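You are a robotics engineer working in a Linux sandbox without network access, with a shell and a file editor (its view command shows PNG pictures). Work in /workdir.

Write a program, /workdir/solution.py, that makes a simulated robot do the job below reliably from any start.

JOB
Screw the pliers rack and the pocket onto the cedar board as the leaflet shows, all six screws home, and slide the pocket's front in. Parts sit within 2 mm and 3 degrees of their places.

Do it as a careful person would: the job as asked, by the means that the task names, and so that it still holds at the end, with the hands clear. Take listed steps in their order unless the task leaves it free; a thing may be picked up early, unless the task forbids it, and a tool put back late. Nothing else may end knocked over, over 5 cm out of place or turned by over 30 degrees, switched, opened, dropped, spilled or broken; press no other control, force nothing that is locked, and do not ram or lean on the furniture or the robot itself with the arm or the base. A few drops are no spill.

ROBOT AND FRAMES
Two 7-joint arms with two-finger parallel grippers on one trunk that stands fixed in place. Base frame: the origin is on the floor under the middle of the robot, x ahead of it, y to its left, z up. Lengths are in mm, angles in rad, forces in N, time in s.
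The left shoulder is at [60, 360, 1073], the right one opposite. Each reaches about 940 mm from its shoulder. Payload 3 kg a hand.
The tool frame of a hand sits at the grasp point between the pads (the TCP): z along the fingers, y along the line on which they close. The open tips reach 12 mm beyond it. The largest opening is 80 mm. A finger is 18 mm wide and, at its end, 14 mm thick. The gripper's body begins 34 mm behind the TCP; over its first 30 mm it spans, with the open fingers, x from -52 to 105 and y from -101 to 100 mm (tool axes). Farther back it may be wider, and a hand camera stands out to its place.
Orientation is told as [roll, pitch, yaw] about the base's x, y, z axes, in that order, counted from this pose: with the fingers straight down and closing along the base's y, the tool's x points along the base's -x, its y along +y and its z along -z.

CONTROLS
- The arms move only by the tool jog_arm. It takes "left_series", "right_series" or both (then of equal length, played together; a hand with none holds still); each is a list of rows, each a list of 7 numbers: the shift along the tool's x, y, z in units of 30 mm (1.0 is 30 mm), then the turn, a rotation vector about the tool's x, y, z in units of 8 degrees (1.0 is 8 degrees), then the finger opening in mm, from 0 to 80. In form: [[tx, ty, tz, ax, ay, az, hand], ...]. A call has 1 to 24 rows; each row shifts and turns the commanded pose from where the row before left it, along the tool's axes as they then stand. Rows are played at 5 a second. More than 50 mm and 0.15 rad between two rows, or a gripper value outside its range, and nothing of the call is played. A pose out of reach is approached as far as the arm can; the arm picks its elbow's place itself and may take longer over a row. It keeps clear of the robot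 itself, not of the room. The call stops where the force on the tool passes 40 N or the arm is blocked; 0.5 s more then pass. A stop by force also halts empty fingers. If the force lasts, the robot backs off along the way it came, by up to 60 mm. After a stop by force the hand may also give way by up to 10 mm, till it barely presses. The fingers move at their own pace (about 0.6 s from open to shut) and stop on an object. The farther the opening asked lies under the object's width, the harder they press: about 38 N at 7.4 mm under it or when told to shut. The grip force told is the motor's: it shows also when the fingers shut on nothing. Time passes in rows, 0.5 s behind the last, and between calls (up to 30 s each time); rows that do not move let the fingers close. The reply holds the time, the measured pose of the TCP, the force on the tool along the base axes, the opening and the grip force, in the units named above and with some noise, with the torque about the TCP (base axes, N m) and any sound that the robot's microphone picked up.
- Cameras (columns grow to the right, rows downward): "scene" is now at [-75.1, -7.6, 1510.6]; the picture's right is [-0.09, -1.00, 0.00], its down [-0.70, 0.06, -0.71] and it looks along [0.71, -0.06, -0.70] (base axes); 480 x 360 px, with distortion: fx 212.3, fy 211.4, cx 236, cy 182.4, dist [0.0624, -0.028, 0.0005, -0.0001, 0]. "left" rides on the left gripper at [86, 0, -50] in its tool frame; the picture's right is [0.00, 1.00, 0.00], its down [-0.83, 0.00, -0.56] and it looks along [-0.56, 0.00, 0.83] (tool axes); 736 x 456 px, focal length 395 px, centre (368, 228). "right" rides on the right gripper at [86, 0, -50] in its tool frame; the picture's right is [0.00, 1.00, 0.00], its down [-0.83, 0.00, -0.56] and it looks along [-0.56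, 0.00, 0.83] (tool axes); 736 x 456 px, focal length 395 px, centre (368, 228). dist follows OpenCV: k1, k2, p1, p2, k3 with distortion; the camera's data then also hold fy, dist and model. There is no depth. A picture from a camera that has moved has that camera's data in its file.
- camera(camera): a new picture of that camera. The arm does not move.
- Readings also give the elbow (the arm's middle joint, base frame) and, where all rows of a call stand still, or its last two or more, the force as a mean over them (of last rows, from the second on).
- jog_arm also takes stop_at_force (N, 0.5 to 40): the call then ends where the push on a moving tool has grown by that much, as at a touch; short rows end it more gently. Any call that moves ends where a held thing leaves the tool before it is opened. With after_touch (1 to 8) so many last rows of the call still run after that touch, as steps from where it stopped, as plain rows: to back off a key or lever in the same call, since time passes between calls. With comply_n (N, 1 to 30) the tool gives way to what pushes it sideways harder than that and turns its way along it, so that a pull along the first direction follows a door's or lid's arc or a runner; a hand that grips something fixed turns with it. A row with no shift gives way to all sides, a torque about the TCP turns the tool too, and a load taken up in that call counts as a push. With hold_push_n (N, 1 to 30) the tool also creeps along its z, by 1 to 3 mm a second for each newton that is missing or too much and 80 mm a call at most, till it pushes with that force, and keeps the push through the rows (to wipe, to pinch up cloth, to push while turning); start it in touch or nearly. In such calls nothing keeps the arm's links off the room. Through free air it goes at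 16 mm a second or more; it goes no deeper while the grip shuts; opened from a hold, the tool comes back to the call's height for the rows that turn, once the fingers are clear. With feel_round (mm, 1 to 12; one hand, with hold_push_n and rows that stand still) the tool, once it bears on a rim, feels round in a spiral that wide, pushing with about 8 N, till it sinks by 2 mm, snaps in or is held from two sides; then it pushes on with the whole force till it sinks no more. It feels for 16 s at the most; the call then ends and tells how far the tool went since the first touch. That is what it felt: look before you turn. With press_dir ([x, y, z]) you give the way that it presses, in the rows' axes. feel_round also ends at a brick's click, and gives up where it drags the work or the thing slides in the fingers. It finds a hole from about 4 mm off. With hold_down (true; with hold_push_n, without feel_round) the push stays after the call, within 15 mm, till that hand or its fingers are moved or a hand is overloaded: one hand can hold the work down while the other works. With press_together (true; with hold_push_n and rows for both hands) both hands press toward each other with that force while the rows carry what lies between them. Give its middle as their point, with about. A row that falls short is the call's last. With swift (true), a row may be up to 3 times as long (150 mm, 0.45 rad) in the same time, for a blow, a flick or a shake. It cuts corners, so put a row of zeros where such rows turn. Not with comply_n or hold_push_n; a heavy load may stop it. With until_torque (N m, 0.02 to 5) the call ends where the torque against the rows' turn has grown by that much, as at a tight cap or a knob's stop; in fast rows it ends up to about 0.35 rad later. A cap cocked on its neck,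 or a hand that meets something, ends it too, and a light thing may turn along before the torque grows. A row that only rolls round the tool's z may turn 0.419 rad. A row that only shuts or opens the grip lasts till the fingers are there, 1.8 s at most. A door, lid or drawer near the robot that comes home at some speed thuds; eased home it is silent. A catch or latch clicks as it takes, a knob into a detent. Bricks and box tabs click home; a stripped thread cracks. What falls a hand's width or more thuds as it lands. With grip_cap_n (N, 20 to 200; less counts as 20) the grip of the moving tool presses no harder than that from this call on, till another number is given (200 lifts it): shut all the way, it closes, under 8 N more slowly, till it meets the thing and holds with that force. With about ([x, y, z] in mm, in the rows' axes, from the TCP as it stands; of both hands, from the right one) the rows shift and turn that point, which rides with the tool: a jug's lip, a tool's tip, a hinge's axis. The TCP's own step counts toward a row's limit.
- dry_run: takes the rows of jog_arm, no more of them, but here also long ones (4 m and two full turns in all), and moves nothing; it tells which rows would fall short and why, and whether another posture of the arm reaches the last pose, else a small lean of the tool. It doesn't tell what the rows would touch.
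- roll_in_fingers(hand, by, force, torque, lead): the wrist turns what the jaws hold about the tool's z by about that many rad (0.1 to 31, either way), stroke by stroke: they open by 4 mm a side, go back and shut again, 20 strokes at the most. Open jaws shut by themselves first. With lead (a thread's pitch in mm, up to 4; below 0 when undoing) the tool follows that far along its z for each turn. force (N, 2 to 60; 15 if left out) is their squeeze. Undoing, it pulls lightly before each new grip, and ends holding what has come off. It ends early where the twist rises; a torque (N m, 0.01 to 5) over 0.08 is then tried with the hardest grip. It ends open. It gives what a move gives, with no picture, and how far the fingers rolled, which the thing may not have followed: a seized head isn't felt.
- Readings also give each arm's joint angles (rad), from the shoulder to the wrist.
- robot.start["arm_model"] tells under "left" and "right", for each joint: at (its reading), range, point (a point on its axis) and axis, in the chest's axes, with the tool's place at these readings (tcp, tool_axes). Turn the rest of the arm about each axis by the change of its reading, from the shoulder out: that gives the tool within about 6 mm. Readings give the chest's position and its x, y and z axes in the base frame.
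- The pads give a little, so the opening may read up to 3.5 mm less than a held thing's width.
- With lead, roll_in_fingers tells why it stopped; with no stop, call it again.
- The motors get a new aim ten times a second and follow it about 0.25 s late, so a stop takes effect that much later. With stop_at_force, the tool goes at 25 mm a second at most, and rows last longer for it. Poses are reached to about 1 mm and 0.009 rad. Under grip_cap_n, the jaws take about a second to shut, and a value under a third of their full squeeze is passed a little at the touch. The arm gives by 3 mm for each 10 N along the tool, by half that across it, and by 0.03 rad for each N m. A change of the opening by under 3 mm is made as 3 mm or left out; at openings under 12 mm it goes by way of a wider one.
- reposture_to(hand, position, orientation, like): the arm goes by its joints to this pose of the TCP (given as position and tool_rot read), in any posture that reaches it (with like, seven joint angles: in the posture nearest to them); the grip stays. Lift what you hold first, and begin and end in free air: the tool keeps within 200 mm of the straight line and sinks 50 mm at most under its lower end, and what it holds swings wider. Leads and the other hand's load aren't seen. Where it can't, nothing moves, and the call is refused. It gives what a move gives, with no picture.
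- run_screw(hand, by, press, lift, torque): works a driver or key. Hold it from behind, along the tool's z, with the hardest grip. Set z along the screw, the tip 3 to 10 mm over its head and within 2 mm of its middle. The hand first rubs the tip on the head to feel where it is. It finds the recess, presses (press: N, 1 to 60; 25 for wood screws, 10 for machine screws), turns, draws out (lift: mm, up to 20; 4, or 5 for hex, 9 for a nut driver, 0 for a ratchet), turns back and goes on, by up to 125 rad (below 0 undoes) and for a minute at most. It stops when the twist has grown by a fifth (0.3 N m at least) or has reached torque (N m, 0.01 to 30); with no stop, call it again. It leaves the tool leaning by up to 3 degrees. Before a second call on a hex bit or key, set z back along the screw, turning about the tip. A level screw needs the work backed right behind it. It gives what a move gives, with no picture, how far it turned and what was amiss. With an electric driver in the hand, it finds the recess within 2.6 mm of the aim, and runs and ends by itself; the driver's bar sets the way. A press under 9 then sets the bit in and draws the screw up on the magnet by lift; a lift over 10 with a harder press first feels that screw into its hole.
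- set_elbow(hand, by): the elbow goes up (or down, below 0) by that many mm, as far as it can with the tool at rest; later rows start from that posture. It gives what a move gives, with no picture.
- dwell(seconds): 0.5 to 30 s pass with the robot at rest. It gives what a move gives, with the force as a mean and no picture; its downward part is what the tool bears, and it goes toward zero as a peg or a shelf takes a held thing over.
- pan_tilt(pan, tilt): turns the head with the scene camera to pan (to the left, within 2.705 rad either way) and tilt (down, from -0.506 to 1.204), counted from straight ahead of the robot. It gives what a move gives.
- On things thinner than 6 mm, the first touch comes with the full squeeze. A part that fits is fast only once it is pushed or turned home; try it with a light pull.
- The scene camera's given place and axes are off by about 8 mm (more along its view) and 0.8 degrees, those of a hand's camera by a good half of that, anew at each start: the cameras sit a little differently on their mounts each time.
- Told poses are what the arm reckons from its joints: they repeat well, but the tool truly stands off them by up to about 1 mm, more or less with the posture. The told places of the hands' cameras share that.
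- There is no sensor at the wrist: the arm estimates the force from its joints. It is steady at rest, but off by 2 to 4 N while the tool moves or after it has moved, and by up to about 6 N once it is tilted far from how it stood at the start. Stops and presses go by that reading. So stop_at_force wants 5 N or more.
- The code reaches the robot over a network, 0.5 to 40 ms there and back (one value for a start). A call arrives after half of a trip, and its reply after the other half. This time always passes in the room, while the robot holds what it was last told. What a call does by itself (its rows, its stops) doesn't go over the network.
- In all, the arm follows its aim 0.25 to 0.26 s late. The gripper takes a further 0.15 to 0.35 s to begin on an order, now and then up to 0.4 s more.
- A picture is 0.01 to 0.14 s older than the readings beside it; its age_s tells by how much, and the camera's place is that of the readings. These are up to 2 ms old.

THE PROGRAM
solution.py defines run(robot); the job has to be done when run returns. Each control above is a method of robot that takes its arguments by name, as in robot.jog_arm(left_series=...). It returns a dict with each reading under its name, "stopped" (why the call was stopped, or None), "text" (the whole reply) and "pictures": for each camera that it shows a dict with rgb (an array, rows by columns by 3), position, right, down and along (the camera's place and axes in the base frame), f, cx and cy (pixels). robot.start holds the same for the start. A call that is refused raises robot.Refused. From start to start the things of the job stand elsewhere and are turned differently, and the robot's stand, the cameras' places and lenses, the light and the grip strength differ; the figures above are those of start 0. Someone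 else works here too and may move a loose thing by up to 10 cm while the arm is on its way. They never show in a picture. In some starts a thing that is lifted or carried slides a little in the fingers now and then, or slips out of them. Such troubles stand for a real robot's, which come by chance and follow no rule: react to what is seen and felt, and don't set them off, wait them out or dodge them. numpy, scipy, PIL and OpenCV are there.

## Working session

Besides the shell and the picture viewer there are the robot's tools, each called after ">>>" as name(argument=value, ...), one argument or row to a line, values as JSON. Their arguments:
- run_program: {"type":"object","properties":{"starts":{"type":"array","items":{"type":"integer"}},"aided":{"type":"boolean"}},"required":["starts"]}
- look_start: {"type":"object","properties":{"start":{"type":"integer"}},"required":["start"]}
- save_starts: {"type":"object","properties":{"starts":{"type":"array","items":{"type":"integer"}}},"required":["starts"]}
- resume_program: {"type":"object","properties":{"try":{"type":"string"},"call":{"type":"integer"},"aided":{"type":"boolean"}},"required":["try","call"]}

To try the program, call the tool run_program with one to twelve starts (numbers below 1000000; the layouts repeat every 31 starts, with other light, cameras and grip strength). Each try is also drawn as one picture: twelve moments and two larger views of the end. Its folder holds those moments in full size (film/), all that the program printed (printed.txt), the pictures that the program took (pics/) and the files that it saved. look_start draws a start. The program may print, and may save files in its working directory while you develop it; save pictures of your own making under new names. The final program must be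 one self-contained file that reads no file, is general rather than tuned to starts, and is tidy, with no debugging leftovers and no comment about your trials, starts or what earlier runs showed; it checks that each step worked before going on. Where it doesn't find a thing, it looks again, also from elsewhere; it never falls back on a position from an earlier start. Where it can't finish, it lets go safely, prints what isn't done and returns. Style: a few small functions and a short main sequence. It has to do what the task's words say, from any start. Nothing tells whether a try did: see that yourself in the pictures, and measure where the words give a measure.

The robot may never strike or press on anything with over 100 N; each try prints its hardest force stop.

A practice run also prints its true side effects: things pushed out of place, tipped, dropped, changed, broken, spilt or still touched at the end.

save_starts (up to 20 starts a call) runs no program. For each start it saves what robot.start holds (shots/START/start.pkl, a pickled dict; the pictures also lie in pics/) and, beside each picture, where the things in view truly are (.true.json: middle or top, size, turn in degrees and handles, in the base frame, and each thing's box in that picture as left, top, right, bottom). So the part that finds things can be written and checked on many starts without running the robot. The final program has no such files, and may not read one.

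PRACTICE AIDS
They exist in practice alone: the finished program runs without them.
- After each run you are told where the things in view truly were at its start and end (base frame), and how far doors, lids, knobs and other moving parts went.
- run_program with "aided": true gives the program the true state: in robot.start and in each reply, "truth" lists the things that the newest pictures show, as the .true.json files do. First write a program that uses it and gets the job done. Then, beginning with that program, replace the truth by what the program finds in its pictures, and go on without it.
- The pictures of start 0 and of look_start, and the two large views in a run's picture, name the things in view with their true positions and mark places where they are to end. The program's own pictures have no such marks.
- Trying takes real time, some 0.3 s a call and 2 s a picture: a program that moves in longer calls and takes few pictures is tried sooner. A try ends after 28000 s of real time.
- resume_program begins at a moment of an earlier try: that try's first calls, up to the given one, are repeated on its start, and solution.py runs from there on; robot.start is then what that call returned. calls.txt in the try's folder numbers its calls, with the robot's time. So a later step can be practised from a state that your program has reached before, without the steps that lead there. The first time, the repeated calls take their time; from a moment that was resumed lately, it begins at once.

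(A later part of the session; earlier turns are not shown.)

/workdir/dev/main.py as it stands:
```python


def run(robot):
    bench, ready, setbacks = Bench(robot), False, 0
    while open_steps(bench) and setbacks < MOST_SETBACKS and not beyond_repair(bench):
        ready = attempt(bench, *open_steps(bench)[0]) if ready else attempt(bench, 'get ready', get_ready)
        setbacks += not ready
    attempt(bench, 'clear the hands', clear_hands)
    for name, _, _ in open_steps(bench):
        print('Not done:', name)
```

```bash
cd /workdir; cp -r dev dev_bak12; ls dev; wc -l dev/p*.py dev/main.py; cat dev/final.sh dev/go.sh dev/go4.sh; grep "bar\|ends" runs/080_start213/trace.txt | cut -c1-220 | tail -40
```

```text
aims.py
ba.py
bars.py
build.sh
cal_run.py
dbg.py
drv.py
drv2.py
ed.py
endpics.py
expo.py
fake.py
final.sh
fixed21.pkl
go.sh
go4.sh
h4_0.pkl
h4_1.pkl
holds.pkl
hue.py
kin.py
last.py
layouts.py
lib0.py
lint.py
lk.py
m1.py
m2.py
m3.py
m4.py
m5.py
m6.py
main.py
mont.py
p1.py
p1_old.py
p2.py
p3.py
p4.py
p5.py
picks.py
picks2.py
pp.py
scr.sh
sink.pkl
slips.py
sum.py
t.sh
t3.py
t_206.py
t_217.py
t_221.py
t_bar.py
t_bar2.py
t_cal.py
t_cal2.py
t_cal3.py
t_cal4.py
t_cent.py
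t_conf.py
t_conf2.py
t_d3.py
t_drv.py
t_drv2.py
t_fall.py
t_fall2.py
t_fall3.py
t_far.py
t_find.py
t_head.py
t_head2.py
t_hold.py
t_hold2.py
t_hold3.py
t_hold4.py
t_hold5.py
t_or.py
t_p2.py
t_piv.py
t_piv2.py
t_plan.py
t_plan2.py
t_reach.py
t_reach2.py
t_seat.py
t_sink.py
t_sink2.py
t_sink3.py
t_sink4.py
t_tip.py
t_told.py
t_told2.py
t_weak.py
t_weak2.py
t_weak3.py
tr.sh
trace.txt
tv.py
vis0.py
x1.py
   521 dev/p1.py
   269 dev/p1_old.py
   142 dev/p2.py
   190 dev/p3.py
   408 dev/p4.py
   572 dev/p5.py
    15 dev/picks.py
    24 dev/picks2.py
     9 dev/pp.py
    10 dev/main.py
  2160 total
#!/bin/bash
# final build: no logging
cd /workdir; cat dev/p1.py dev/p2.py dev/p3.py dev/p4.py dev/p5.py dev/main.py | grep -v '^ *log(' | grep -v '^ *bench.mouth = ' > ${1:-solution.py}
python3 -m py_compile ${1:-solution.py}; python3 -m pyflakes ${1:-solution.py}; wc -l ${1:-solution.py}; grep -n "log(\|mouth = mouth\|desc(" ${1:-solution.py} | grep -v "np.log("
#!/bin/bash
# go.sh BUDGET [RUN(025_0) CALL [STEPS]]
cd /workdir; dev/build.sh dev/m2.py
if [ -n "$2" ]; then R=$(basename runs/${2/_/_start}); echo "RESUME=('$R',$3)" >> solution.py; ls runs/$R/state_$3.pkl; else echo "RESUME=None" >> solution.py; fi
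echo "BUDGET=$1; STEPS=${4:-999}" >> solution.py
python3 -m pyflakes solution.py 2>/dev/null
#!/bin/bash
# go4.sh MAIN RUN CALL 'extra python'
cd /workdir; dev/build.sh dev/$1.py; echo "RESUME=('${2/_/_start}',$3); $4" >> solution.py
confirm pliers bar [680.4, 320.1, 740.0, -45.9] [0.36 0.   0.98 0.64] 
ends 0.93
found pliers bar [563.4, 431.3, 740.0, -95.9] 1.85 SIDEWAYS
confirm pliers bar [564.3, 431.9, 740.0, -95.92] [1.1  0.   1.   0.66] SIDEWAYS
ends 0.83
confirm pliers bar [680.3, 331.5, 740.2, 83.58] [1.75 0.   1.   0.85] SIDEWAYS
confirm pliers bar [680.9, 330.8, 740.2, 83.64] [0.93 0.   1.   0.53] SIDEWAYS
ends 0.08
PRINT CRASH  part, 8) and ends_match(view, part) > 0.55, part)
<run_path>.Setback: the pliers bar is not where it should be
```

```bash
cd /workdir; cat dev/p4.py
```

```text
# ---------------------------------------------------------------- handling the parts

def grips(shape, tilt):
    """Ways to hold a part: the tool's pose in the part's frame, and the width between the pads."""
    near = frame(-20 if tilt else 0, 0, 4 * tilt) @ hand_at((0, 0, 0), 0, tilt)
    if shape is FRONT:
        return [(frame(28, 0, 19.5, yaw) @ near, 10) for yaw in (QUARTER, -QUARTER)] + \
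               [(hand_at((28, 0, 18), yaw, tilt), 65) for yaw in (0, np.pi)]
    return [(frame(0, 0, min(18, shape.size[2] + 1), yaw) @ near, shape.size[1]) for yaw in (0, np.pi)]


def finger_room(bench, part, hand, width):
    """The free room beside the part where the fingers of that hand pose go."""
    pads = apply(hand, [(x, side * width / 2, 6) for x in (-10, 0, 10) for side in (-1, 1)])
    higher = [thing for thing in bench.things if thing is not part and thing.top > hand[2, 3] - 13.5]
    return min(thing.distance(pads).min() for thing in higher)


def choose_grip(bench, part, goals=None):
    """The handiest upright grip for taking the part to one of the goals; with none, a leaning one will do."""
    arm, options = bench.left, []
    for tilt in [0] if goals else np.arange(0, 0.56, 0.05):
        for (grip, width), goal in itertools.product(grips(part.shape, tilt), goals or [part.pose]):
            hands = [part.pose @ grip, goal @ grip]
            room = finger_room(bench, part, hands[0], width)
            if min(map(arm.slack, hands)) > 0 and room > 19:
                cost = 5 * tilt + sum(abs(arm.twist(hand)) for hand in hands) + (room < 24) + (width > 60)
                options.append((cost, grip, width, goal))
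    return min(options, key=lambda option: option[0])[1:] if options else None


def check_hold(bench, arm, view):
    """Measures whether and how the part has slid in the fingers; False if the view does not show it there."""
    part = bench.held(arm)
    require(arm.holds(part), f'the {part.shape.name} has slipped out of the fingers')
    across, *sliding = ('y', 'x', 'z', 'pitch') if part.width > 10 else ('x', 'y', 'z', 'roll')
    start = part.pose @ inv(part.bias)
    still = fit(view, part, 0, [across], start=start)[1]
    pose, match = best_of(fit(view, part, reach, sliding, ANYHOW, start) for reach in (3, 7, 14))
    log('hold', part.shape.name, desc(inv(start) @ pose), round(still, 2), round(match, 2))
    if match > max(0.5, still + 0.15):
        part.put(pose @ part.bias, arm)
    return max(still, match) > 0.45


def grasp(bench, arm, part, grip, width):
    """Comes down on a part from just above, grips it and measures how it lies in the fingers."""
    hand = part.pose @ grip
    arm.settle(raised(hand, 25), [(20, 0, 0), (-20, 0, 0)], 0.8)
    arm.move(raised(hand, 6), pace=8)
    arm.move(hand, pace=2, stop_at_force=15)
    arm.set_grip(0)
    require(abs(arm.opening - width + 0.5) < 3, f'the fingers have not closed on the {part.shape.name}')
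    view = arm.look(bench.things)
    seen, match = fit(view, part, 4, ('x', 'y', 'z'), LEVEL)
    log('grasp', desc(inv(part.pose) @ seen), desc(inv(arm.pose @ inv(grip)) @ seen), round(match, 2))
    insist(match > 0.4, part)
    part.take(arm, width, seen, view.camera[:3, 2])


def pick(bench, arm, part, grip, width):
    """Takes a part after a last look at it, and lifts it."""
    arm.grip = min(80.0, width + 2 * np.clip(finger_room(bench, part, part.pose @ grip, width) - 18, 3.5, 12))
    arm.travel(raised(part.pose @ grip, 45), CARRY)
    view = arm.look(bench.things)
    insist(confirm(view, part, 8) and ends_match(view, part) > 0.55, part)
    grasp(bench, arm, part, grip, width)
    arm.move(raised(arm.pose, 40), pace=10)
    require(arm.holds(part), f'the {part.shape.name} has slipped out of the fingers')


def let_go(bench, arm, carrier=None):
    """Opens the fingers a little and lifts the hand off its part."""
    part = bench.held(arm)
    part.put(part.pose, carrier)
    arm.set_grip(min(80.0, part.width + 9))
    arm.move(raised(arm.pose, 50), pace=15)


def lower(bench, arm, goal):
    """Sets the held part down at goal with a light push; gives how far above it the part has stayed."""
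    part = bench.held(arm)
    hand = goal @ inv(part.local)
    arm.probe(raised(hand, 0.5), pace=2, stop_at_force=20)
    arm.press(7)
    return arm.height - hand[2, 3]


def free_spot(bench, part, lane):
    """The nearest pose on the table where the held part lies clear of everything and is easy to take again."""
    arm, others = bench.left, [thing for thing in bench.things if thing.carrier is None] + list(lane)
    spots = [frame(x, y, TABLE, turn + yaw_of(part.pose) - yaw_of(arm.pose))
             for x in range(540, 860, 20) for y in range(-100, 700, 20)
             for turn in ((0, -0.8, -QUARTER) if part.kind is BAR else (0,))]
    for room in (36, 26, 20):
        for spot in sorted(spots, key=lambda spot: apart(spot, part.pose)[0]):
            parked = Thing(part.shape, spot)
            if (arm.slack(hand_at(parked.middle)) > 2 * room - 32 and arm.slack(spot @ inv(part.local)) > 8
                    and bench.table.margin(parked.points).min() > room - 12
                    and all(parked.gap(other) > room for other in others)):
                return spot
    raise Setback(f'there is no free spot for the {part.shape.name}')


def put_down(bench, arm, lane=()):
    """Lays the held part on a free spot off the board's lane; the right hand lays the front back on the blocks."""
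    part, carrier = bench.held(bench.use(arm)), None if arm is bench.left else bench.board
    spot = carrier.pose @ ON_BLOCKS if carrier else free_spot(bench, part, lane)
    log('put down', part.shape.name, desc(spot))
    arm.travel(raised(spot @ inv(part.local), 40), CARRY, 25)
    seen = check_hold(bench, arm, arm.look(bench.things))
    if seen:
        arm.probe(raised(spot @ inv(part.local), 6), pace=10)
    flat = abs(lower(bench, arm, spot)) < 6
    let_go(bench, arm)
    part.put(spot, carrier)
    insist(seen and flat, part)


def in_the_way(thing, lane, room):
    gaps = [thing.gap(passing) for passing in lane]
    return gaps[-1] < room or min(gaps) < min(room, gaps[0] - 2)


def way_out(bench, part):
    """The shortest shift that takes a part to where the fingers get at it."""
    start = part.pose
    others = [thing for thing in bench.things if thing is not part and thing.top > start[2, 3] + 4]
    for length, angle in itertools.product((20, 35, 50, 70, 100), np.arange(16) * np.pi / 8):
        shift = -length * np.array([np.cos(angle), np.sin(angle), 0])
        lane = [Thing(part.shape, frame(*share * shift) @ start) for share in np.linspace(0, 1, 8)]
        if bench.table.margin(lane[-1].points).min() > 10 and not any(in_the_way(thing, lane, 8) for thing in others):
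            part.put(frame(*0.75 * shift) @ start)
            free = choose_grip(bench, part)
            part.put(start)
            if free:
                return frame(*shift)
    raise Setback(f'the {part.shape.name} cannot be reached')


def touch_down(arm, touch, force):
    """Comes down with shut fingers till their tips bear on something with that force."""
    arm.grip = 0.0
    arm.travel(raised(touch, 20), CARRY + 20)
    arm.probe(touch, pace=5, stop_at_force=10)
    arm.press(force)


def lift_off(arm):
    arm.move(raised(arm.pose, 40))
    arm.grip = 80.0


def draw(arm, shift, force, pace):
    """Moves the fingertips sideways while they keep pushing down, then lifts them."""
    arm.move(shift @ arm.pose, pace=pace, hold_push_n=force, press_dir=(-arm.pose[2, :3]).tolist())
    lift_off(arm)


def slide_clear(bench, part):
    """Draws a part that is hemmed in or too far off into the open, with the fingertips pressed on it."""
    arm, shift, spare = bench.use(bench.left), way_out(bench, part), part.shape.size[0] / 2 - 13
    points = apply(part.pose, [(x, 0, part.shape.face + 15) for x in (0, -spare, spare)])
    touches = [hand_at(point, arm.bearing(point) + np.pi, -tilt) for point in points for tilt in np.arange(0, 0.9, 0.05)]
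    touch = max(touches, key=lambda touch: min(arm.slack(touch), arm.slack(shift @ touch), 3))
    log('slide', desc(part.pose), desc(shift), desc(touch), arm.slack(touch))
    touch_down(arm, touch, 7)
    draw(arm, shift, 7, 6)
    arm.retire()
    part.put(shift @ part.pose)
    expect(look_at(bench, part.middle, 230, arm.bearing(part.middle)), part, 14)


def fingertips_on(arm, part, x, y):
    """The upright hand's pose just over that place of a long part's top, with the fingers side by side along it."""
    point = apply(part.pose, (x, y, part.shape.size[2] + 15))
    return hand_at(point, arm.facing(part))


def tip_over(arm, part, side, edge):
    """Rolls a long part toward +y or -y of its frame, with the fingertips on its top that far from its middle."""
    shift = part.pose[:3, 1] * side * part.shape.size[2]
    touch_down(arm, fingertips_on(arm, part, 0, side * (edge + 9)), 6)
    draw(arm, frame(*shift), 5, 1.5)
    part.put(frame(*0.7 * shift) @ part.pose)


def park(bench, part, lane=()):
    if not choose_grip(bench, part):
        slide_clear(bench, part)
    choice = choose_grip(bench, part)
    require(choice, f'the {part.shape.name} cannot be reached')
    pick(bench, bench.use(bench.left), part, *choice[:2])
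    put_down(bench, bench.left, lane)


def tipping_pose(bench, part):
    """The lowest free pose at which the hand, leaning over, has the held part past its balance."""
    arm, others = bench.left, [thing for thing in bench.things if thing.carrier not in bench.arms]
    leaning = hand_at((0, 0, 0), 0, -np.arctan2(*part.shape.size[1:]) - 0.05)
    on_edge = 1 - apply(leaning @ part.local, corners(part.shape.bounds))[:, 2].min()
    around, options = np.vstack([thing.points for thing in others]), []
    for x, y, yaw in itertools.product(range(540, 820, 15), range(100, 700, 15), (-2.1, -1.5, -0.8, 0)):
        spot = frame(x, y, TABLE, yaw)
        ahead, aside, up = apply(inv(spot), around).T
        below_body = up[(abs(ahead - 35) < 65) & (abs(aside) < 110)].max(initial=0)
        hand = raised(spot @ leaning, max(on_edge, below_body + 2 - apply(leaning, GRIPPER_EDGE)[2]))
        if (not np.any((abs(ahead) < 34) & (abs(aside) < part.width / 2 + 24)) and bench.board.distance(spot[:3, 3]) > 0
                and bench.table.margin(spot[:3, 3]) > 45 and min(arm.slack(hand), arm.slack(spot @ DOWN) - 50) > 5):
            options.append((hand[2, 3] + 0.01 * apart(spot, part.pose)[0], hand))
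    require(options, f'there is no room to turn the {part.shape.name} over')
    return min(options, key=lambda option: option[0])[1]


def roll_over(bench, part):
    """Takes a tumbled part by its ends and tips it onto its next face, always the same way round."""
    arm, (length, _, height) = bench.use(bench.left), part.shape.size
    ends = [frame(0, 0, height + 1, yaw) @ hand_at((0, 0, 0), 0, 0.15) for yaw in (QUARTER, -QUARTER)]
    grip = min(ends, key=lambda grip: abs(arm.twist(part.pose @ grip) + 0.79))
    if arm.slack(part.pose @ grip) < 0 or finger_room(bench, part, part.pose @ grip, length) < 24:
        return park(bench, part)
    pick(bench, arm, part, grip, length)
    hand = tipping_pose(bench, part)
    log('tip over', desc(hand))
    arm.travel(raised(hand, 15), CARRY + 10, 25)
    arm.probe(hand, pace=3, stop_at_force=12)
    let_go(bench, arm)
    part.put(frame(*part.middle[:2], TABLE, yaw_of(hand) + QUARTER))
    expect(look_at(bench, part.middle, 230, arm.bearing(part.middle)), part, 24)


def countersunk(view, face):
    """Whether the view shows countersinks in that face of the bar."""
    log('bar holes', [round(hole_radius(view, face @ frame(x)), 1) for x in (-70, 70)])
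    return np.mean([hole_radius(view, face @ frame(x)) for x in (-70, 70)]) > 2.8


def lay_bar_flat(bench, bar):
    """Looks at a bar that has been lost. If it stands on its narrow side, tips it so that its countersinks come up."""
    arm = bench.left
    view = look_at(bench, bar.middle, 240, arm.facing(bar))
    expect(view, bar, 12)
    if bar.shape is BAR:
        bar.known = countersunk(view, raised(bar.pose, 14))
    elif arm.slack(hand_at(bar.middle)) < 5 or any(bar.gap(other) < 16 for other in bench.things if other is not bar):
        park(bench, bar)
    else:
        near = np.sign(apply(inv(bar.pose), view.camera[:3, 3])[1])
        tip_over(arm, bar, -near if countersunk(view, bar.pose @ frame(0, 7 * near, 12, roll=QUARTER)) else near, 2)


def get_to_know(bench, part):
    """Finds out how a part lies, and sets it upright if it has tumbled."""
    for _ in range(8):
        if part.known:
            return
        if part.kind is BAR:
            lay_bar_flat(bench, part)
        elif sights_of(bench.left, part) and not inspect(bench, part):
            roll_over(bench, part)
        elif not part.known:
            park(bench, part)
    require(part.known, f'the {part.shape.name} does not come to lie upright')


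def offset(part, place):
    """How far the part's corners lie from that pose: sideways, and up or down."""
    points = corners(part.shape.bounds)
    gaps = apply(part.pose, points) - apply(place, points)
    return norm(gaps[:, :2], axis=1).max(), np.abs(gaps[:, 2]).max()


def fetch(bench, shape, goal):
    """Takes the handiest loose part of that shape. Gives it, its grip, and the turn by which it may differ from goal."""
    parts = [part for part in bench.loose() if part.kind is shape]
    require(parts, f'no {shape.name} is left on the table')
    for part in parts:
        get_to_know(bench, part)
    goals = [goal, goal @ frame(yaw=np.pi)] if shape is BAR else [goal]
    part = min(parts, key=lambda part: round(abs(wrap(yaw_of(part.pose) - yaw_of(goal))) / np.pi) * 1000
               + norm(part.middle - goal[:3, 3]))
    if not choose_grip(bench, part, goals):
        park(bench, part)
    choice = choose_grip(bench, part, goals)
    require(choice, f'the {shape.name} cannot be taken to its place')
    pick(bench, bench.use(bench.left), part, *choice[:2])
    return part, choice[0], inv(goal) @ choice[2]


def seat(bench, part, place):
    """Sets the held part on its place and lets go; gives how far it is then seen to lie from it."""
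    arm, board = bench.left, bench.board
    goal = board.pose @ place
    arm.settle(raised(goal @ inv(part.local), 6), apply(part.local, corners(part.shape.bounds)[::2]), 0.35)
    proud = lower(bench, arm, goal)
    log('proud', round(proud, 2), offset(part, goal))
    if proud > 1.8 and part.shape in (SPACER, BLOCK):
        arm.press(10, feel_round=2.5)
        log('felt', offset(part, goal))
    let_go(bench, arm)
    view = arm.look(bench.things)
    expect(view, board)
    pose, match = fit(view, part, 6, fine=ANYHOW, start=board.pose @ place)
    part.put(pose)
    insist(match > 0.45 and ends_match(view, part) > 0.55, part)
    log('mounted', part.shape.name, desc(inv(board.pose @ place) @ pose), np.round([*offset(part, board.pose @ place), match], 2))
    return offset(part, board.pose @ place)


def mount(bench, shape, place):
    """Sets a part on its place, which is told in the board's frame, and corrects it till it sits there."""
    arm, board = bench.left, bench.board
    part, grip, turn = fetch(bench, shape, board.pose @ place)
    arm.travel(frame(-10, 30, 40) @ board.pose @ place @ turn @ inv(part.local), CARRY, 25)
    view = arm.look(bench.things)
    require(check_hold(bench, arm, view), f'the {shape.name} is not seen in the fingers')
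    expect(view, board)
    require(arm.slack(board.pose @ place @ turn @ inv(part.local)) > -4, f'the {shape.name} has turned in the fingers')
    for allowed in np.array([0.9, 1.1, 1.3, 1.5]) + {BAR: 0.6, FRONT: 3}.get(shape, 0):
        aside, above = seat(bench, part, place @ turn)
        if aside < allowed and above < 1.7:
            part.put(board.pose @ place, board)
            return
        grasp(bench, arm, part, grip, part.width)
        arm.move(raised(arm.pose, 8), pace=4)
    raise Setback(f'the {shape.name} does not sit in its place')


# ---------------------------------------------------------------- bringing the board within reach

DRIVER_TILT, TIP_CARRY = 0.3, TABLE + 103


def board_slack(bench, pose):
    """How well both hands reach all their work on a board at that pose."""
    block = hand_at(apply(pose, (146, 0, 34)), yaw_of(pose) + QUARTER)
    screw = apply(pose, (-145, 20, TIP_CARRY + DRIVER_GRIP - TABLE))
    entry = hand_at(apply(pose, (106, 100, 45)), yaw_of(pose) + np.pi)
    right = bench.right
    return min(bench.left.slack(block), right.slack(hand_at(screw, right.bearing(screw), DRIVER_TILT)), right.slack(entry))


def lane_of(start, goal, bend):
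    """The board on its way to goal; a bend over 1 makes it go more sideways first."""
    turn, shift = wrap(yaw_of(goal) - yaw_of(start)), goal[:2, 3] - start[:2, 3]
    return [Thing(BOARD, frame(*start[:2, 3] + shift * [t ** bend, 1 - (1 - t) ** bend], TABLE, yaw_of(start) + t * turn))
            for t in np.linspace(0, 1, 11)]


def plan_lane(bench):
    """The board's way to where both hands reach it, past the stand and the tool block."""
    start, fixed = bench.board.pose, [bench.stand, bench.holder]
    goals = [frame(x, y, TABLE, np.radians(yaw)) for x in range(610, 720, 10) for y in range(-10, 140, 10)
             for yaw in range(-102, -77, 4)]
    rated = [(min(board_slack(bench, goal), 18) - 0.03 * apart(start, goal)[0] - 5 * apart(start, goal)[1], goal)
             for goal in goals if board_slack(bench, goal) > 2
             and bench.table.margin(apply(goal, corners(BOARD.bounds))).min() > 0]
    for room, (_, goal), bend in itertools.product((16, 5), sorted(rated, key=lambda rating: -rating[0]), (1, 1.5, 2, 4)):
        lane = lane_of(start, goal, bend)
        if not any(in_the_way(thing, lane, room) for thing in fixed):
            return lane
    raise Setback('there is no room for the board within reach of both hands')


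def drag(bench, lane):
    """Draws the board along the lane with a fingertip of each hand pressed on it."""
    for tilt in np.arange(0, 0.5, 0.05):
        touches = [hand_at((x, -54, 31), QUARTER, tilt) for x in (-150, 112)]
        if all(arm.slack(raised(lane[0].pose @ touch, 20)) > 4 for arm, touch in zip(bench.arms, touches)):
            break
    for arm in bench.arms:
        arm.grip = 0.0
    for height, pace in [(150, 40), (20, 25), (2, 5)]:
        move_both(bench, [[raised(lane[0].pose @ touch, height)] for touch in touches], pace)
    move_both(bench, [[arm.pose] * 3 for arm in bench.arms], hold_push_n=10)
    pressed = [inv(lane[0].pose) @ arm.pose for arm in bench.arms]
    steps = lane[1:] if apart(lane[0].pose, lane[-1].pose)[0] > 60 else lane[-1:]
    move_both(bench, [[step.pose @ touch for step in steps] for touch in pressed], 22, hold_push_n=10)
    bench.board.put(lane[-1].pose)
    move_both(bench, [[raised(arm.pose, 120)] for arm in bench.arms])


def see_board(bench, lane):
    """Finds the board at the end of the lane, or wherever along it it has stayed."""
    board = bench.board
    view = look_at(bench, lane[-1].middle, 330, yaw_of(lane[-1].pose) + QUARTER)
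    board.put(best_of(fit(view, board, 25, start=step.pose) for step in lane)[0])
    expect(view, board)


def bring_board(bench):
    """Clears a lane and draws the board to where both hands reach all of it; the fingertips may slip on the way."""
    board = bench.board
    for _ in range(3):
        lane = plan_lane(bench)
        log('lane', desc(lane[0].pose), desc(lane[-1].pose), board_slack(bench, lane[-1].pose))
        for part in sorted(bench.loose(), key=lambda part: part.middle[0]):
            if in_the_way(part, lane, 26):
                park(bench, part, lane)
        see_board(bench, lane[:1])
        require(apart(board.pose, lane[0].pose)[0] < 8, 'the board has been moved')
        drag(bench, lane)
        see_board(bench, lane)
        if board_slack(bench, board.pose) > 0.6 * board_slack(bench, lane[-1].pose):
            return
    require(board_slack(bench, board.pose) > 0, 'the board has not come within reach')
```

```bash
cd /workdir; cat dev/p1.py
```

```text
"""Builds the holder board of the leaflet: pliers rack, pocket and the pocket's front.

Poses are 4x4 matrices in the base frame (mm, rad). A part's frame lies in the middle of its
underside with x along its length; the board's x runs from the rack to the pocket.
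"""
import contextlib
import itertools

import cv2
import numpy as np
from numpy.linalg import inv, norm
from scipy.optimize import least_squares
from scipy.spatial import ConvexHull
from scipy.spatial.transform import Rotation

TABLE = 740.0
CARRY = TABLE + 88
DRIVER_GRIP = 196.0
GRIPPER_EDGE = (-54.0, 0.0, -33.0)
QUARTER = np.pi / 2
UP = np.array([0.0, 0.0, 1.0])
DOWN = np.diag([-1.0, 1.0, -1.0, 1.0])


class Setback(Exception):
    """A step has not worked."""


def require(condition, complaint):
    if not condition:
        raise Setback(complaint)


# ---------------------------------------------------------------- poses

def frame(x=0.0, y=0.0, z=0.0, yaw=0.0, pitch=0.0, roll=0.0):
    pose = np.eye(4)
    pose[:3, :3] = Rotation.from_euler('xyz', [roll, pitch, yaw]).as_matrix()
    pose[:3, 3] = x, y, z
    return pose


def hand_at(point, yaw=0.0, tilt=0.0):
    """Tool pose with the fingers down, turned by yaw and leaning forward by tilt."""
    return frame(*point, yaw, -tilt) @ DOWN


def apply(pose, points):
    return np.asarray(points, float) @ pose[:3, :3].T + pose[:3, 3]


def raised(pose, height):
    return frame(z=height) @ pose


def yaw_of(pose):
    return np.arctan2(-pose[0, 1], pose[1, 1])


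def wrap(angle):
    return (angle + np.pi) % (2 * np.pi) - np.pi


def apart(a, b):
    """Distance and angle between two poses."""
    return norm(a[:3, 3] - b[:3, 3]), Rotation.from_matrix(a[:3, :3].T @ b[:3, :3]).magnitude()


# ---------------------------------------------------------------- shapes of the things

def box(length, width, top, x=0.0, y=0.0, bottom=0.0):
    return np.array([[x - length / 2, y - width / 2, bottom], [x + length / 2, y + width / 2, top]])


def corners(solid):
    return np.array(list(itertools.product(*solid.T)))


def outline(solid):
    return [(a, b) for a, b in itertools.combinations(corners(solid), 2) if (a != b).sum() == 1]


def circle(x, z, radius):
    points = [(x + radius * np.cos(a), radius * np.sin(a), z) for a in np.linspace(0, 2 * np.pi, 17)]
    return list(zip(points, points[1:]))


class Shape:
    """A thing's edges as points with directions, the boxes it fills, and the tint of its upper face."""

    def __init__(self, name, solids, lines, tint=None, spacing=3.0, face=None):
        self.name, self.solids, self.tint = name, solids, tint
        self.bounds = np.array([np.min(solids, axis=(0, 1)), np.max(solids, axis=(0, 1))])
        self.size, self.pivot = self.bounds[1] - self.bounds[0], self.bounds.mean(0)
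        self.face = self.bounds[1, 2] if face is None else face
        points, directions = [], []
        for a, b in np.array(lines, float):
            count = max(1, int(norm(b - a) / spacing))
            points += [a + (b - a) * (i + 0.5) / count for i in range(count)]
            directions += [(b - a) / norm(b - a)] * count
        self.points, self.directions = np.array(points), np.array(directions)


def plain_shape(name, solid, tint, holes=()):
    return Shape(name, [solid], outline(solid) + [line for x in holes for line in circle(x, solid[1, 2], 4.2)], tint)


def board_shape():
    recesses = [box(33, 73, 19, x, bottom=16) for x in (-145, -5)]
    recesses += [box(27, 57, 19, x, bottom=16) for x in (66, 146)]
    solids = [box(360, 140, 16)]
    for low, high in recesses:
        x, width = (low[0] + high[0]) / 2, high[0] - low[0]
        solids += [box(width + 8, 4, 19, x, y) for y in (low[1] - 2, high[1] + 2)]
        solids += [box(4, 2 * high[1], 19, side) for side in (low[0] - 2, high[0] + 2)]
    solids += [box(360, 30, 19, y=y) for y in (-55, 55)] + [box(16, 140, 19, x) for x in (-172, 172)]
    lines = [line for solid in [box(360, 140, 19)] + recesses for line in outline(solid)]
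    return Shape('board', solids, lines, REDWOOD, spacing=4.0)


def block_shape():
    """The groove runs along the side toward -y."""
    body, groove = box(56, 26, 20), box(56, 6.3, 15.8, y=-9.85, bottom=9.2)
    solids = [box(56, 26, 9.2), box(56, 26, 20, bottom=15.8), box(56, 19.7, 20, y=3.15)]
    notch = [(a, b) for a, b in outline(groove) if a[1] > -12 or a[2] == b[2]]
    return Shape('grooved block', solids, outline(body) + notch + circle(0, 20, 4.2), REDWOOD, 2.0)


def front_shape():
    plate, lip = box(56, 65, 5, x=-5), box(10, 65, 20, x=28)
    return Shape('pocket front', [plate, lip], outline(plate) + outline(lip), PALE, face=5)


def driver_shape():
    """The electric driver from its tip up: the outline that the holding hand sees, the red bar toward -x."""
    lines = [((-16.5, y, 120), (-16.5, y, 214)) for y in (-20.65, 20.65)] + [((-19.05, -14, 112.85), (-19.05, 14, 112.85))]
    lines += [((-29.75, y, 106), (-20, y, 106)) for y in (-4, 4)] + [((-29.75, -2.5, 96.55), (-29.75, 2.5, 96.55))] * 7
    driver = Shape('driver', [box(37, 37, 220, bottom=114), box(14, 8, 106, x=-22, bottom=98)], lines, spacing=2.0)
    driver.pivot = np.array([0, 0, 210])
    return driver


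# Tints against the table's colour, as logarithms: red over green, green over blue, and red alone.
REDWOOD, WALNUT, PALE, TAN = (0.53, 0.27, 0.75), (0.57, 0.04, 0.15), (0.23, -0.04, 0.85), (0.39, 0.15, 0.65)
STEEL, GREEN = (0.26, -0.09, 0.3), (0, 0, -0.1)

BOARD, BLOCK, FRONT, DRIVER = board_shape(), block_shape(), front_shape(), driver_shape()
FALLEN_DRIVER = Shape('fallen driver', [box(107, 42, 42)], outline(box(107, 42, 42)) + [((-166, 0, 21), (-54, 0, 21))])
SPACER = plain_shape('spacer', box(72, 32, 20), WALNUT, holes=[20])
BAR = plain_shape('pliers bar', box(186, 24, 14), PALE, holes=[-70, 70])
STAND = plain_shape('screw stand', box(90, 60, 28), TAN)
HOLDER = plain_shape('tool block', box(190, 70, 70), TAN, holes=[-42, 42])
SIDEWAYS = {shape: plain_shape(shape.name, box(*shape.size[[0, 2, 1]]), shape.tint) for shape in (SPACER, BLOCK, BAR)}
PILOTS = np.array([[-145, 20, 16], [-5, 20, 16], [66, 0, 16], [146, 0, 16]], float)
NOWHERE = frame(-5000)


class Thing:
    """A thing of the job. It rides on its carrier (the board, a hand) if it has one."""

    def __init__(self, shape, pose=NOWHERE):
        self.kind, self.shape, self.last_seen, self.known = shape, shape, None, shape not in (SPACER, BLOCK)
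        self.started, self.screwed, self.width, self.bias, self.load = [], [], 0.0, np.eye(4), 0.0
        self.put(pose)

    def put(self, pose, carrier=None):
        self.carrier, self.local = carrier, pose if carrier is None else inv(carrier.pose) @ pose

    def take(self, arm, width, seen, ray):
        """Notes how a hand holds it. Its height is known; the bias is by how much the camera errs along the ray."""
        self.width, self.bias = width, frame(*ray @ seen[:3, :3] * (self.pose - seen)[2, 3] / ray[2])
        self.put(seen @ self.bias, arm)

    def lose(self):
        """Forgets where it is and which way round it lies."""
        self.last_seen, self.known = self.middle, self.kind not in SIDEWAYS
        self.put(NOWHERE)

    @property
    def forms(self):
        """The shapes that it may show: a part that has been lost may have tumbled onto its side."""
        return [self.kind] if self.known or self.last_seen is None else [self.kind, SIDEWAYS[self.kind]]

    @property
    def pose(self):
        return self.local if self.carrier is None else self.carrier.pose @ self.local

    @property
    def middle(self):
        return apply(self.pose, self.shape.bounds.mean(0))

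    @property
    def points(self):
        return apply(self.pose, self.shape.points)

    @property
    def top(self):
        return self.points[:, 2].max()

    def distance(self, points):
        """How far these points lie outside its footprint (below 0 inside)."""
        low, high = self.shape.bounds[:, :2]
        local = apply(inv(self.pose), points)[..., :2]
        beyond = np.maximum(low - local, local - high)
        return norm(beyond.clip(0), axis=-1) + beyond.max(-1).clip(None, 0)

    def gap(self, other):
        return min(self.distance(other.points).min(), other.distance(self.points).min())


# ---------------------------------------------------------------- pictures

def nominal_mount():
    mount, lean = np.eye(4), np.arctan2(0.5613, 0.8277)
    mount[:3] = [[0, -np.cos(lean), -np.sin(lean), 86], [1, 0, 0, 0], [0, -np.sin(lean), np.cos(lean), -50]]
    return mount


def told_turn(picture):
    """The tool's orientation that goes with the camera axes told in a picture."""
    axes = np.column_stack([picture[key] for key in ('right', 'down', 'along')])
    return Rotation.from_matrix(axes @ nominal_mount()[:3, :3].T).as_matrix()


def table_colour(picture):
    """The colour of the green table top in a picture that shows much of it."""
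    rgb = cv2.blur(np.asarray(picture['rgb'], np.float32), (5, 5)) + 6
    redness = np.log(rgb[..., 0] / rgb[..., 1])
    return np.median(rgb[redness < np.percentile(redness, 10) + 0.06], axis=0)


class View:
    """A picture of a hand's camera. The fingers and the known things hide parts of it."""

    def __init__(self, picture, arm, things):
        self.arm, self.tool, self.things, self.focal = arm, arm.pose, things, picture['f']
        self.centre = np.array([picture['cx'], picture['cy']]) - 0.5
        self.image = cv2.GaussianBlur(np.asarray(picture['rgb'], np.float32), (0, 0), 0.7)
        self.fingers = [box(24, 34, 14, y=side * (arm.opening / 2 + 15), bottom=-40) for side in (-1, 1)]

    @property
    def camera(self):
        return self.tool @ self.arm.mount

    def project(self, points):
        local = apply(inv(self.camera), points)
        return self.centre + self.focal * local[..., :2] / np.maximum(local[..., 2:], 1.0)

    def on_plane(self, pixels, height):
        """The points at that height which these pixels show."""
        flat = (np.asarray(pixels, float) - self.centre) / self.focal
        rays = np.concatenate([flat, np.ones_like(flat[..., :1])], -1) @ self.camera[:3, :3].T
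        return self.camera[:3, 3] + rays * (height - self.camera[2, 3]) / np.minimum(rays[..., 2:], -0.05)

    def sample(self, pixels):
        pixels = pixels.astype(np.float32)
        return cv2.remap(self.image, pixels[..., 0], pixels[..., 1], cv2.INTER_LINEAR, borderMode=cv2.BORDER_REPLICATE)

    def likeness(self, points, tint):
        """How well the colours at a grid of points agree with a tint (0 to 1)."""
        rgb = self.sample(self.project(points))
        logs = np.log((rgb + 6) / self.arm.table_colour)
        misfit = np.dstack([-np.diff(logs), logs[..., 0]]) - tint
        overexposed = (rgb[..., [0, 1, 0]] > 240) & (misfit < 0)
        return np.exp(-((misfit / np.where(overexposed, 3, 1) / [0.14, 0.18, 0.6]) ** 2).sum(-1))

    def pieces(self, thing):
        """The thing and what is mounted on it: their poses in its frame and their shapes."""
        return [(np.eye(4), thing.shape)] + [(part.local, part.shape) for part in self.things if part.carrier is thing]

    def shows(self, points, thing=None, place=None):
        """Which points lie in the picture with nothing in front of them, with that thing taken to be at place."""
        pixels = self.project(points)
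        seen = np.all((pixels > 4) & (pixels < np.array(self.image.shape[1::-1]) - 5), axis=-1)
        others = [(other.pose, other.shape.solids) for other in self.things
                  if thing is None or thing not in (other, other.carrier)]
        own = [(place @ local, shape.solids) for local, shape in self.pieces(thing)] if thing else []
        for pose, solids in [(self.tool, self.fingers), *others, *own]:
            eye = apply(inv(pose), self.camera[:3, 3])
            rays = apply(inv(pose), points) - eye + 1e-9
            for low, high in solids:
                a, b = (low + 0.2 - eye) / rays, (high - 0.2 - eye) / rays
                seen &= np.minimum(a, b).max(-1).clip(0) > np.minimum(np.maximum(a, b).min(-1), 1)
        return seen


def grid(pose, half, step):
    """Points of the plane z = 0 of pose, in rows along its x."""
    x, y = np.meshgrid(*[step * np.arange(-(h // step), h // step + 1) for h in np.broadcast_to(half, 2)], indexing='ij')
    return apply(pose, np.dstack([x, y, 0 * x]))


def edge_profiles(view, thing, pose, free, reach):
    """For each visible edge point: the contrast along its normal, and how a change of pose shifts it."""
    shape, pieces = thing.shape, view.pieces(thing)
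    points = np.vstack([apply(local, piece.points) for local, piece in pieces])
    directions = np.vstack([piece.directions @ local[:3, :3].T for local, piece in pieces])
    seen = view.shows(apply(pose, points), thing, pose)
    require(seen.sum() >= 10, f'the {shape.name} is not in view')
    points = points[seen]
    pixels = view.project(apply(pose, points))
    along = view.project(apply(pose, points + 0.5 * directions[seen])) - pixels
    normals = along[:, ::-1] * [-1, 1] / (norm(along, axis=1, keepdims=True) + 1e-9)
    units = {name: 1.0 if name in 'xyz' else 2 / shape.size.max() for name in free}
    pivot = frame(*shape.pivot)

    def changed(change):
        return pose @ pivot @ frame(**{n: c * units[n] for n, c in zip(free, change)}) @ inv(pivot)

    shifts = np.stack([((view.project(apply(changed(0.1 * e), points)) - pixels) * normals).sum(1) / 0.1
                       for e in np.eye(len(free))], axis=1)
    span = int(2 * min(np.abs(shifts).sum(1).max() * reach, 150)) + 10
    line = pixels[:, None] + normals[:, None] * (np.arange(-span, span + 1) / 2)[:, None]
    colour = sum(view.sample(line + side * normals[:, None, ::-1] * [-1, 1]) for side in (-1, 0, 1)) / 3
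    slope = norm(colour[:, 2:] - colour[:, :-2], axis=2)
    return slope / (norm(colour[:, span], axis=1, keepdims=True) + 60), shifts, changed


def search_pose(view, thing, pose, free, reach):
    """The pose, within reach (mm), at which the most edges of the thing meet contrast."""
    contrast, shifts, changed = edge_profiles(view, thing, pose, free, reach)
    count = int(np.clip(reach * np.abs(shifts).max() / 1.5, 3, 12))
    width = max(1.0, reach * np.abs(shifts).max() / count)
    merit = cv2.dilate(contrast / (contrast + 0.04), np.ones((1, 2 * int(width / 1.5) + 1)))
    merit = cv2.GaussianBlur(merit, (0, 1), width)
    changes = np.array(list(itertools.product(np.linspace(-reach, reach, 2 * count + 1), repeat=len(free))), np.float32)
    some = np.arange(0, len(shifts), 1 + len(shifts) // 220)
    columns = (2 * changes @ shifts[some].T.astype(np.float32) + merit.shape[1] / 2).astype(np.int32)
    merits = merit[some, columns.clip(0, merit.shape[1] - 1)].sum(1)
    return changed(changes[(merits * (1 - 0.02 * norm(changes, axis=1) / reach)).argmax()])


def refine_pose(view, thing, pose, free, window):
    """One least-squares step onto the nearest edges; also gives the share of edge points that met one."""
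    contrast, shifts, changed = edge_profiles(view, thing, pose, free, 0)
    offsets = (np.arange(contrast.shape[1]) - contrast.shape[1] // 2) / 2
    left, mid, right = contrast[:, :-2], contrast[:, 1:-1], contrast[:, 2:]
    peaks = (mid >= left) & (mid > right) & (np.abs(offsets[1:-1]) <= window)
    best = (mid * peaks / (1 + (offsets[1:-1] / window) ** 2)).argmax(1)
    left, mid, right, peaks = (a[np.arange(len(best)), best] for a in (left, mid, right, peaks))
    gaps = offsets[1:-1][best] + peaks * (right - left) / 4 / (2 * mid - left - right + 1e-9)
    trust, change = peaks * mid / (mid + 0.04), np.zeros(len(free))
    for _ in range(6):
        weights = trust / (1 + ((gaps - shifts @ change) / (window / 3)) ** 2)
        change = np.linalg.solve((shifts.T * weights) @ shifts + 0.3 * np.eye(len(free)), shifts.T @ (weights * gaps))
    return changed(change), np.mean(peaks & (mid > 0.018) & (np.abs(gaps - shifts @ change) < 1.0))


FLAT = ('x', 'y', 'yaw')
LEVEL = ('x', 'y', 'z', 'yaw')
ANYHOW = ('x', 'y', 'z', 'yaw', 'pitch', 'roll')


def best_of(fits):
    return max(fits, key=lambda found: found[1])


def fit(view, thing, reach=4.0, free=FLAT, fine=None, start=None):
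    """Lays the thing's edges onto the picture, from where it is and from the best place within reach.

    Gives the pose and the match (0 to 1)."""
    poses, fits = [thing.pose if start is None else start], []
    try:
        while reach > 1.0:
            poses[1:] = [search_pose(view, thing, poses[-1], free, reach)]
            reach /= 3.5
        for pose in poses[::-1]:
            for window in (3.0, 2.0, 1.5):
                pose, match = refine_pose(view, thing, pose, fine or free, window)
            fits.append((pose, match))
    except Setback:
        fits.append((poses[-1], 0.0))
    return best_of(fits)


def fit_board(view, board, reach):
    """The board's height is fitted too: it is so large that a small error of the camera shows at its edges."""
    starts = [raised(board.pose, TABLE + error - board.pose[2, 3]) for error in (0, -1.5, 1.5)]
    return best_of(fit(view, board, reach, fine=LEVEL, start=start) for start in starts)


def face_of(shape, pose):
    """A grid of points on the upper face of a thing at that pose."""
    return grid(pose @ frame(z=shape.face), 0.4 * shape.size[:2], shape.size[1] / 8)


def share_shown(view, thing, pose):
    return view.shows(face_of(thing.shape, pose), thing, pose).mean()


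def tint_match(view, thing, pose):
    """How well the visible upper face of the thing, at that pose, has its tint."""
    points = face_of(thing.shape, pose)
    seen = view.shows(points, thing, pose)
    return view.likeness(points, thing.shape.tint)[seen].mean() if seen.any() else 0.0


def confirm(view, thing, reach=6.0):
    """Corrects the thing's pose by the view; False if the view does not show it there."""
    fits = []
    for shape in thing.forms:
        thing.shape = shape
        if shape is BOARD:
            pose, match = fit_board(view, thing, reach)
        else:
            pose, match = fit(view, thing, reach)
            match = max(match, fit(view, thing, 0, LEVEL, start=pose)[1])
        fits.append((match, tint_match(view, thing, pose), pose, shape))
    match, tint, pose, thing.shape = max(fits, key=lambda found: found[0])
    log('confirm', thing.shape.name, desc(pose)[:4], np.round([*apart(pose, thing.pose), match, tint], 2), '' if thing.shape is thing.kind else 'SIDEWAYS')
    if match < (0.55 if thing.shape is BOARD else 0.45) or match + tint < 0.9:
        return False
    thing.put(pose, thing.carrier)
    return True


def insist(found, thing):
    """A thing that is not found where it should be counts as lost."""
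    if not found:
        thing.lose()
        raise Setback(f'the {thing.shape.name} is not where it should be')


def expect(view, thing, reach=6.0):
    insist(confirm(view, thing, reach), thing)


def ends_match(view, thing):
    """The share of its crosswise edges that have contrast near them: long edges also fit a thing shifted along them."""
    pose = fit(view, thing, 0, LEVEL)[0]
    contrast, shifts, _ = edge_profiles(view, thing, pose, ('x',), 2.5)
    offsets = np.abs(np.arange(contrast.shape[1]) - contrast.shape[1] // 2) / 2
    met = (contrast * (offsets <= 1 + 2.5 * np.abs(shifts))).max(1) > 0.03
    log('ends', round(np.abs(shifts[met]).sum() / (np.abs(shifts).sum() + 1), 2))
    return np.abs(shifts[met]).sum() / (np.abs(shifts).sum() + 1)


def groove_shade(view, block, pose):
    """How dark a stripe the view shows along the side where a block at that pose has its groove."""
    points = apply(pose, [[(x, -13.5, z) for x in range(-22, 23, 2)] for z in np.arange(18.5, 3, -0.5)])
    if view.shows(points, block, pose).mean() < 0.9:
        return 0.0
    red = np.log(view.sample(view.project(points))[..., 0].mean(1) + 10)
    return max(min(red[:row].max(), red[row:].max()) - red[row] for row in range(4, 22))


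def hole_radius(view, place):
    """The radius of the dark patch around that place: 4 mm at a countersink, less than 3 at a hole's far end."""
    red = view.sample(view.project(grid(place, 7, 0.25)))[..., 0]
    return 0.25 * np.sqrt(np.sum(red < 0.9 * np.median(red)) / np.pi)


def patches(view, shape, table):
    """Poses on the table at which a patch has the shape's tint and size, the best first."""
    step = max(2.5, shape.size[1] / 12)
    points = grid(frame(760, view.tool[1, 3], TABLE + shape.face), (260, 480), step)
    likeness = view.likeness(points, shape.tint) * view.shows(points) * (table.margin(points) > -20)
    spread = grid(np.eye(4), norm(shape.size[:2]) / 2 + 5 * step, step)
    yaws, scores = np.linspace(-np.pi, 0, 36, endpoint=False), []
    for yaw in yaws:
        distance = Thing(shape, frame(yaw=yaw)).distance(spread) / step
        inside, around = (0.5 - distance).clip(0, 1), (distance > 1) & (distance < 4)
        scores.append(cv2.filter2D(likeness, -1, inside / inside.sum() - around / around.sum(),
                                   borderType=cv2.BORDER_CONSTANT))
    score, turn = np.max(scores, axis=0), np.argmax(scores, axis=0)
    peaks = np.argwhere((score > 0.25) & (score == cv2.dilate(score, np.ones((11, 11)))))
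    return [(score[i, j], frame(*points[i, j, :2], TABLE, yaws[turn[i, j]]))
            for i, j in sorted(peaks, key=lambda peak: -score[tuple(peak)])[:4]]


def sightings(view, shape, table):
    """The things of that shape which the view shows on the table, each with its merit."""
    found, thing = [], Thing(shape)
    for score, pose in patches(view, shape, table):
        turns = range(4) if shape is FRONT else (0, 2)
        pose, match = best_of(fit(view, thing, 10, start=pose @ frame(yaw=QUARTER * k)) for k in turns)
        if match > 0.45 and score + match > (1.25 if shape is BOARD else 1.05) and tint_match(view, thing, pose) > 0.3:
            found.append((score + match, Thing(shape, pose)))
    return found


def largest_patch(mask, finest):
    """The largest connected part of a mask, leaving out what is finer than that."""
    coarse = cv2.morphologyEx(mask.astype(np.uint8), cv2.MORPH_OPEN, np.ones((finest, finest)))
    labels = cv2.connectedComponents(coarse)[1]
    return labels == 1 + np.bincount(labels.ravel(), minlength=2)[1:].argmax()


class Table:
    """The part of the table top that has been seen."""

    def __init__(self):
        self.seen, self.edges = np.empty((0, 2)), None

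    def extend(self, view):
        points = grid(frame(750, 0, TABLE), (350, 800), 8)
        green = largest_patch((view.likeness(points, GREEN) > 0.35) & view.shows(points), 4)
        require(green.any(), 'the table is not in view')
        hull = ConvexHull(np.vstack([self.seen, points[green, :2]]))
        self.seen, self.edges = hull.points[hull.vertices], hull.equations

    def margin(self, points):
        """How far these points lie inside its edges."""
        return -(np.asarray(points)[..., :2] @ self.edges[:, :2].T + self.edges[:, 2]).max(-1)


def pilot_pixel(view, board, pose, hole):
    """Where the picture shows that pilot hole, a dark dot, of a board near that pose; None if it does not."""
    points = grid(pose @ frame(*hole), 7, 0.2)
    if not view.shows(points[::70, ::70] + 4 * UP, board, pose).all():
        return None
    red = view.sample(view.project(points))[..., 0]
    smooth = cv2.GaussianBlur(np.log(red + 10), (0, 0), 5)
    xx, yy, xy = (cv2.Sobel(smooth, -1, *order)[14:-14, 14:-14] for order in ((2, 0), (0, 2), (1, 1)))
    hollow = (xx + yy) / 2 - np.hypot((xx - yy) / 2, xy)
    if hollow.max() < 0.006:
        return None
    i, j = np.unravel_index(hollow.argmax(), hollow.shape)
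    patch, places = red[i:i + 29, j:j + 29], points[i:i + 29, j:j + 29]
    weights = (0.85 * np.median(patch) - patch).clip(1e-6) * (norm(places - places[14, 14], axis=-1) < 2.8)
    return view.project(np.average(places.reshape(-1, 3), axis=0, weights=weights.ravel()))
```

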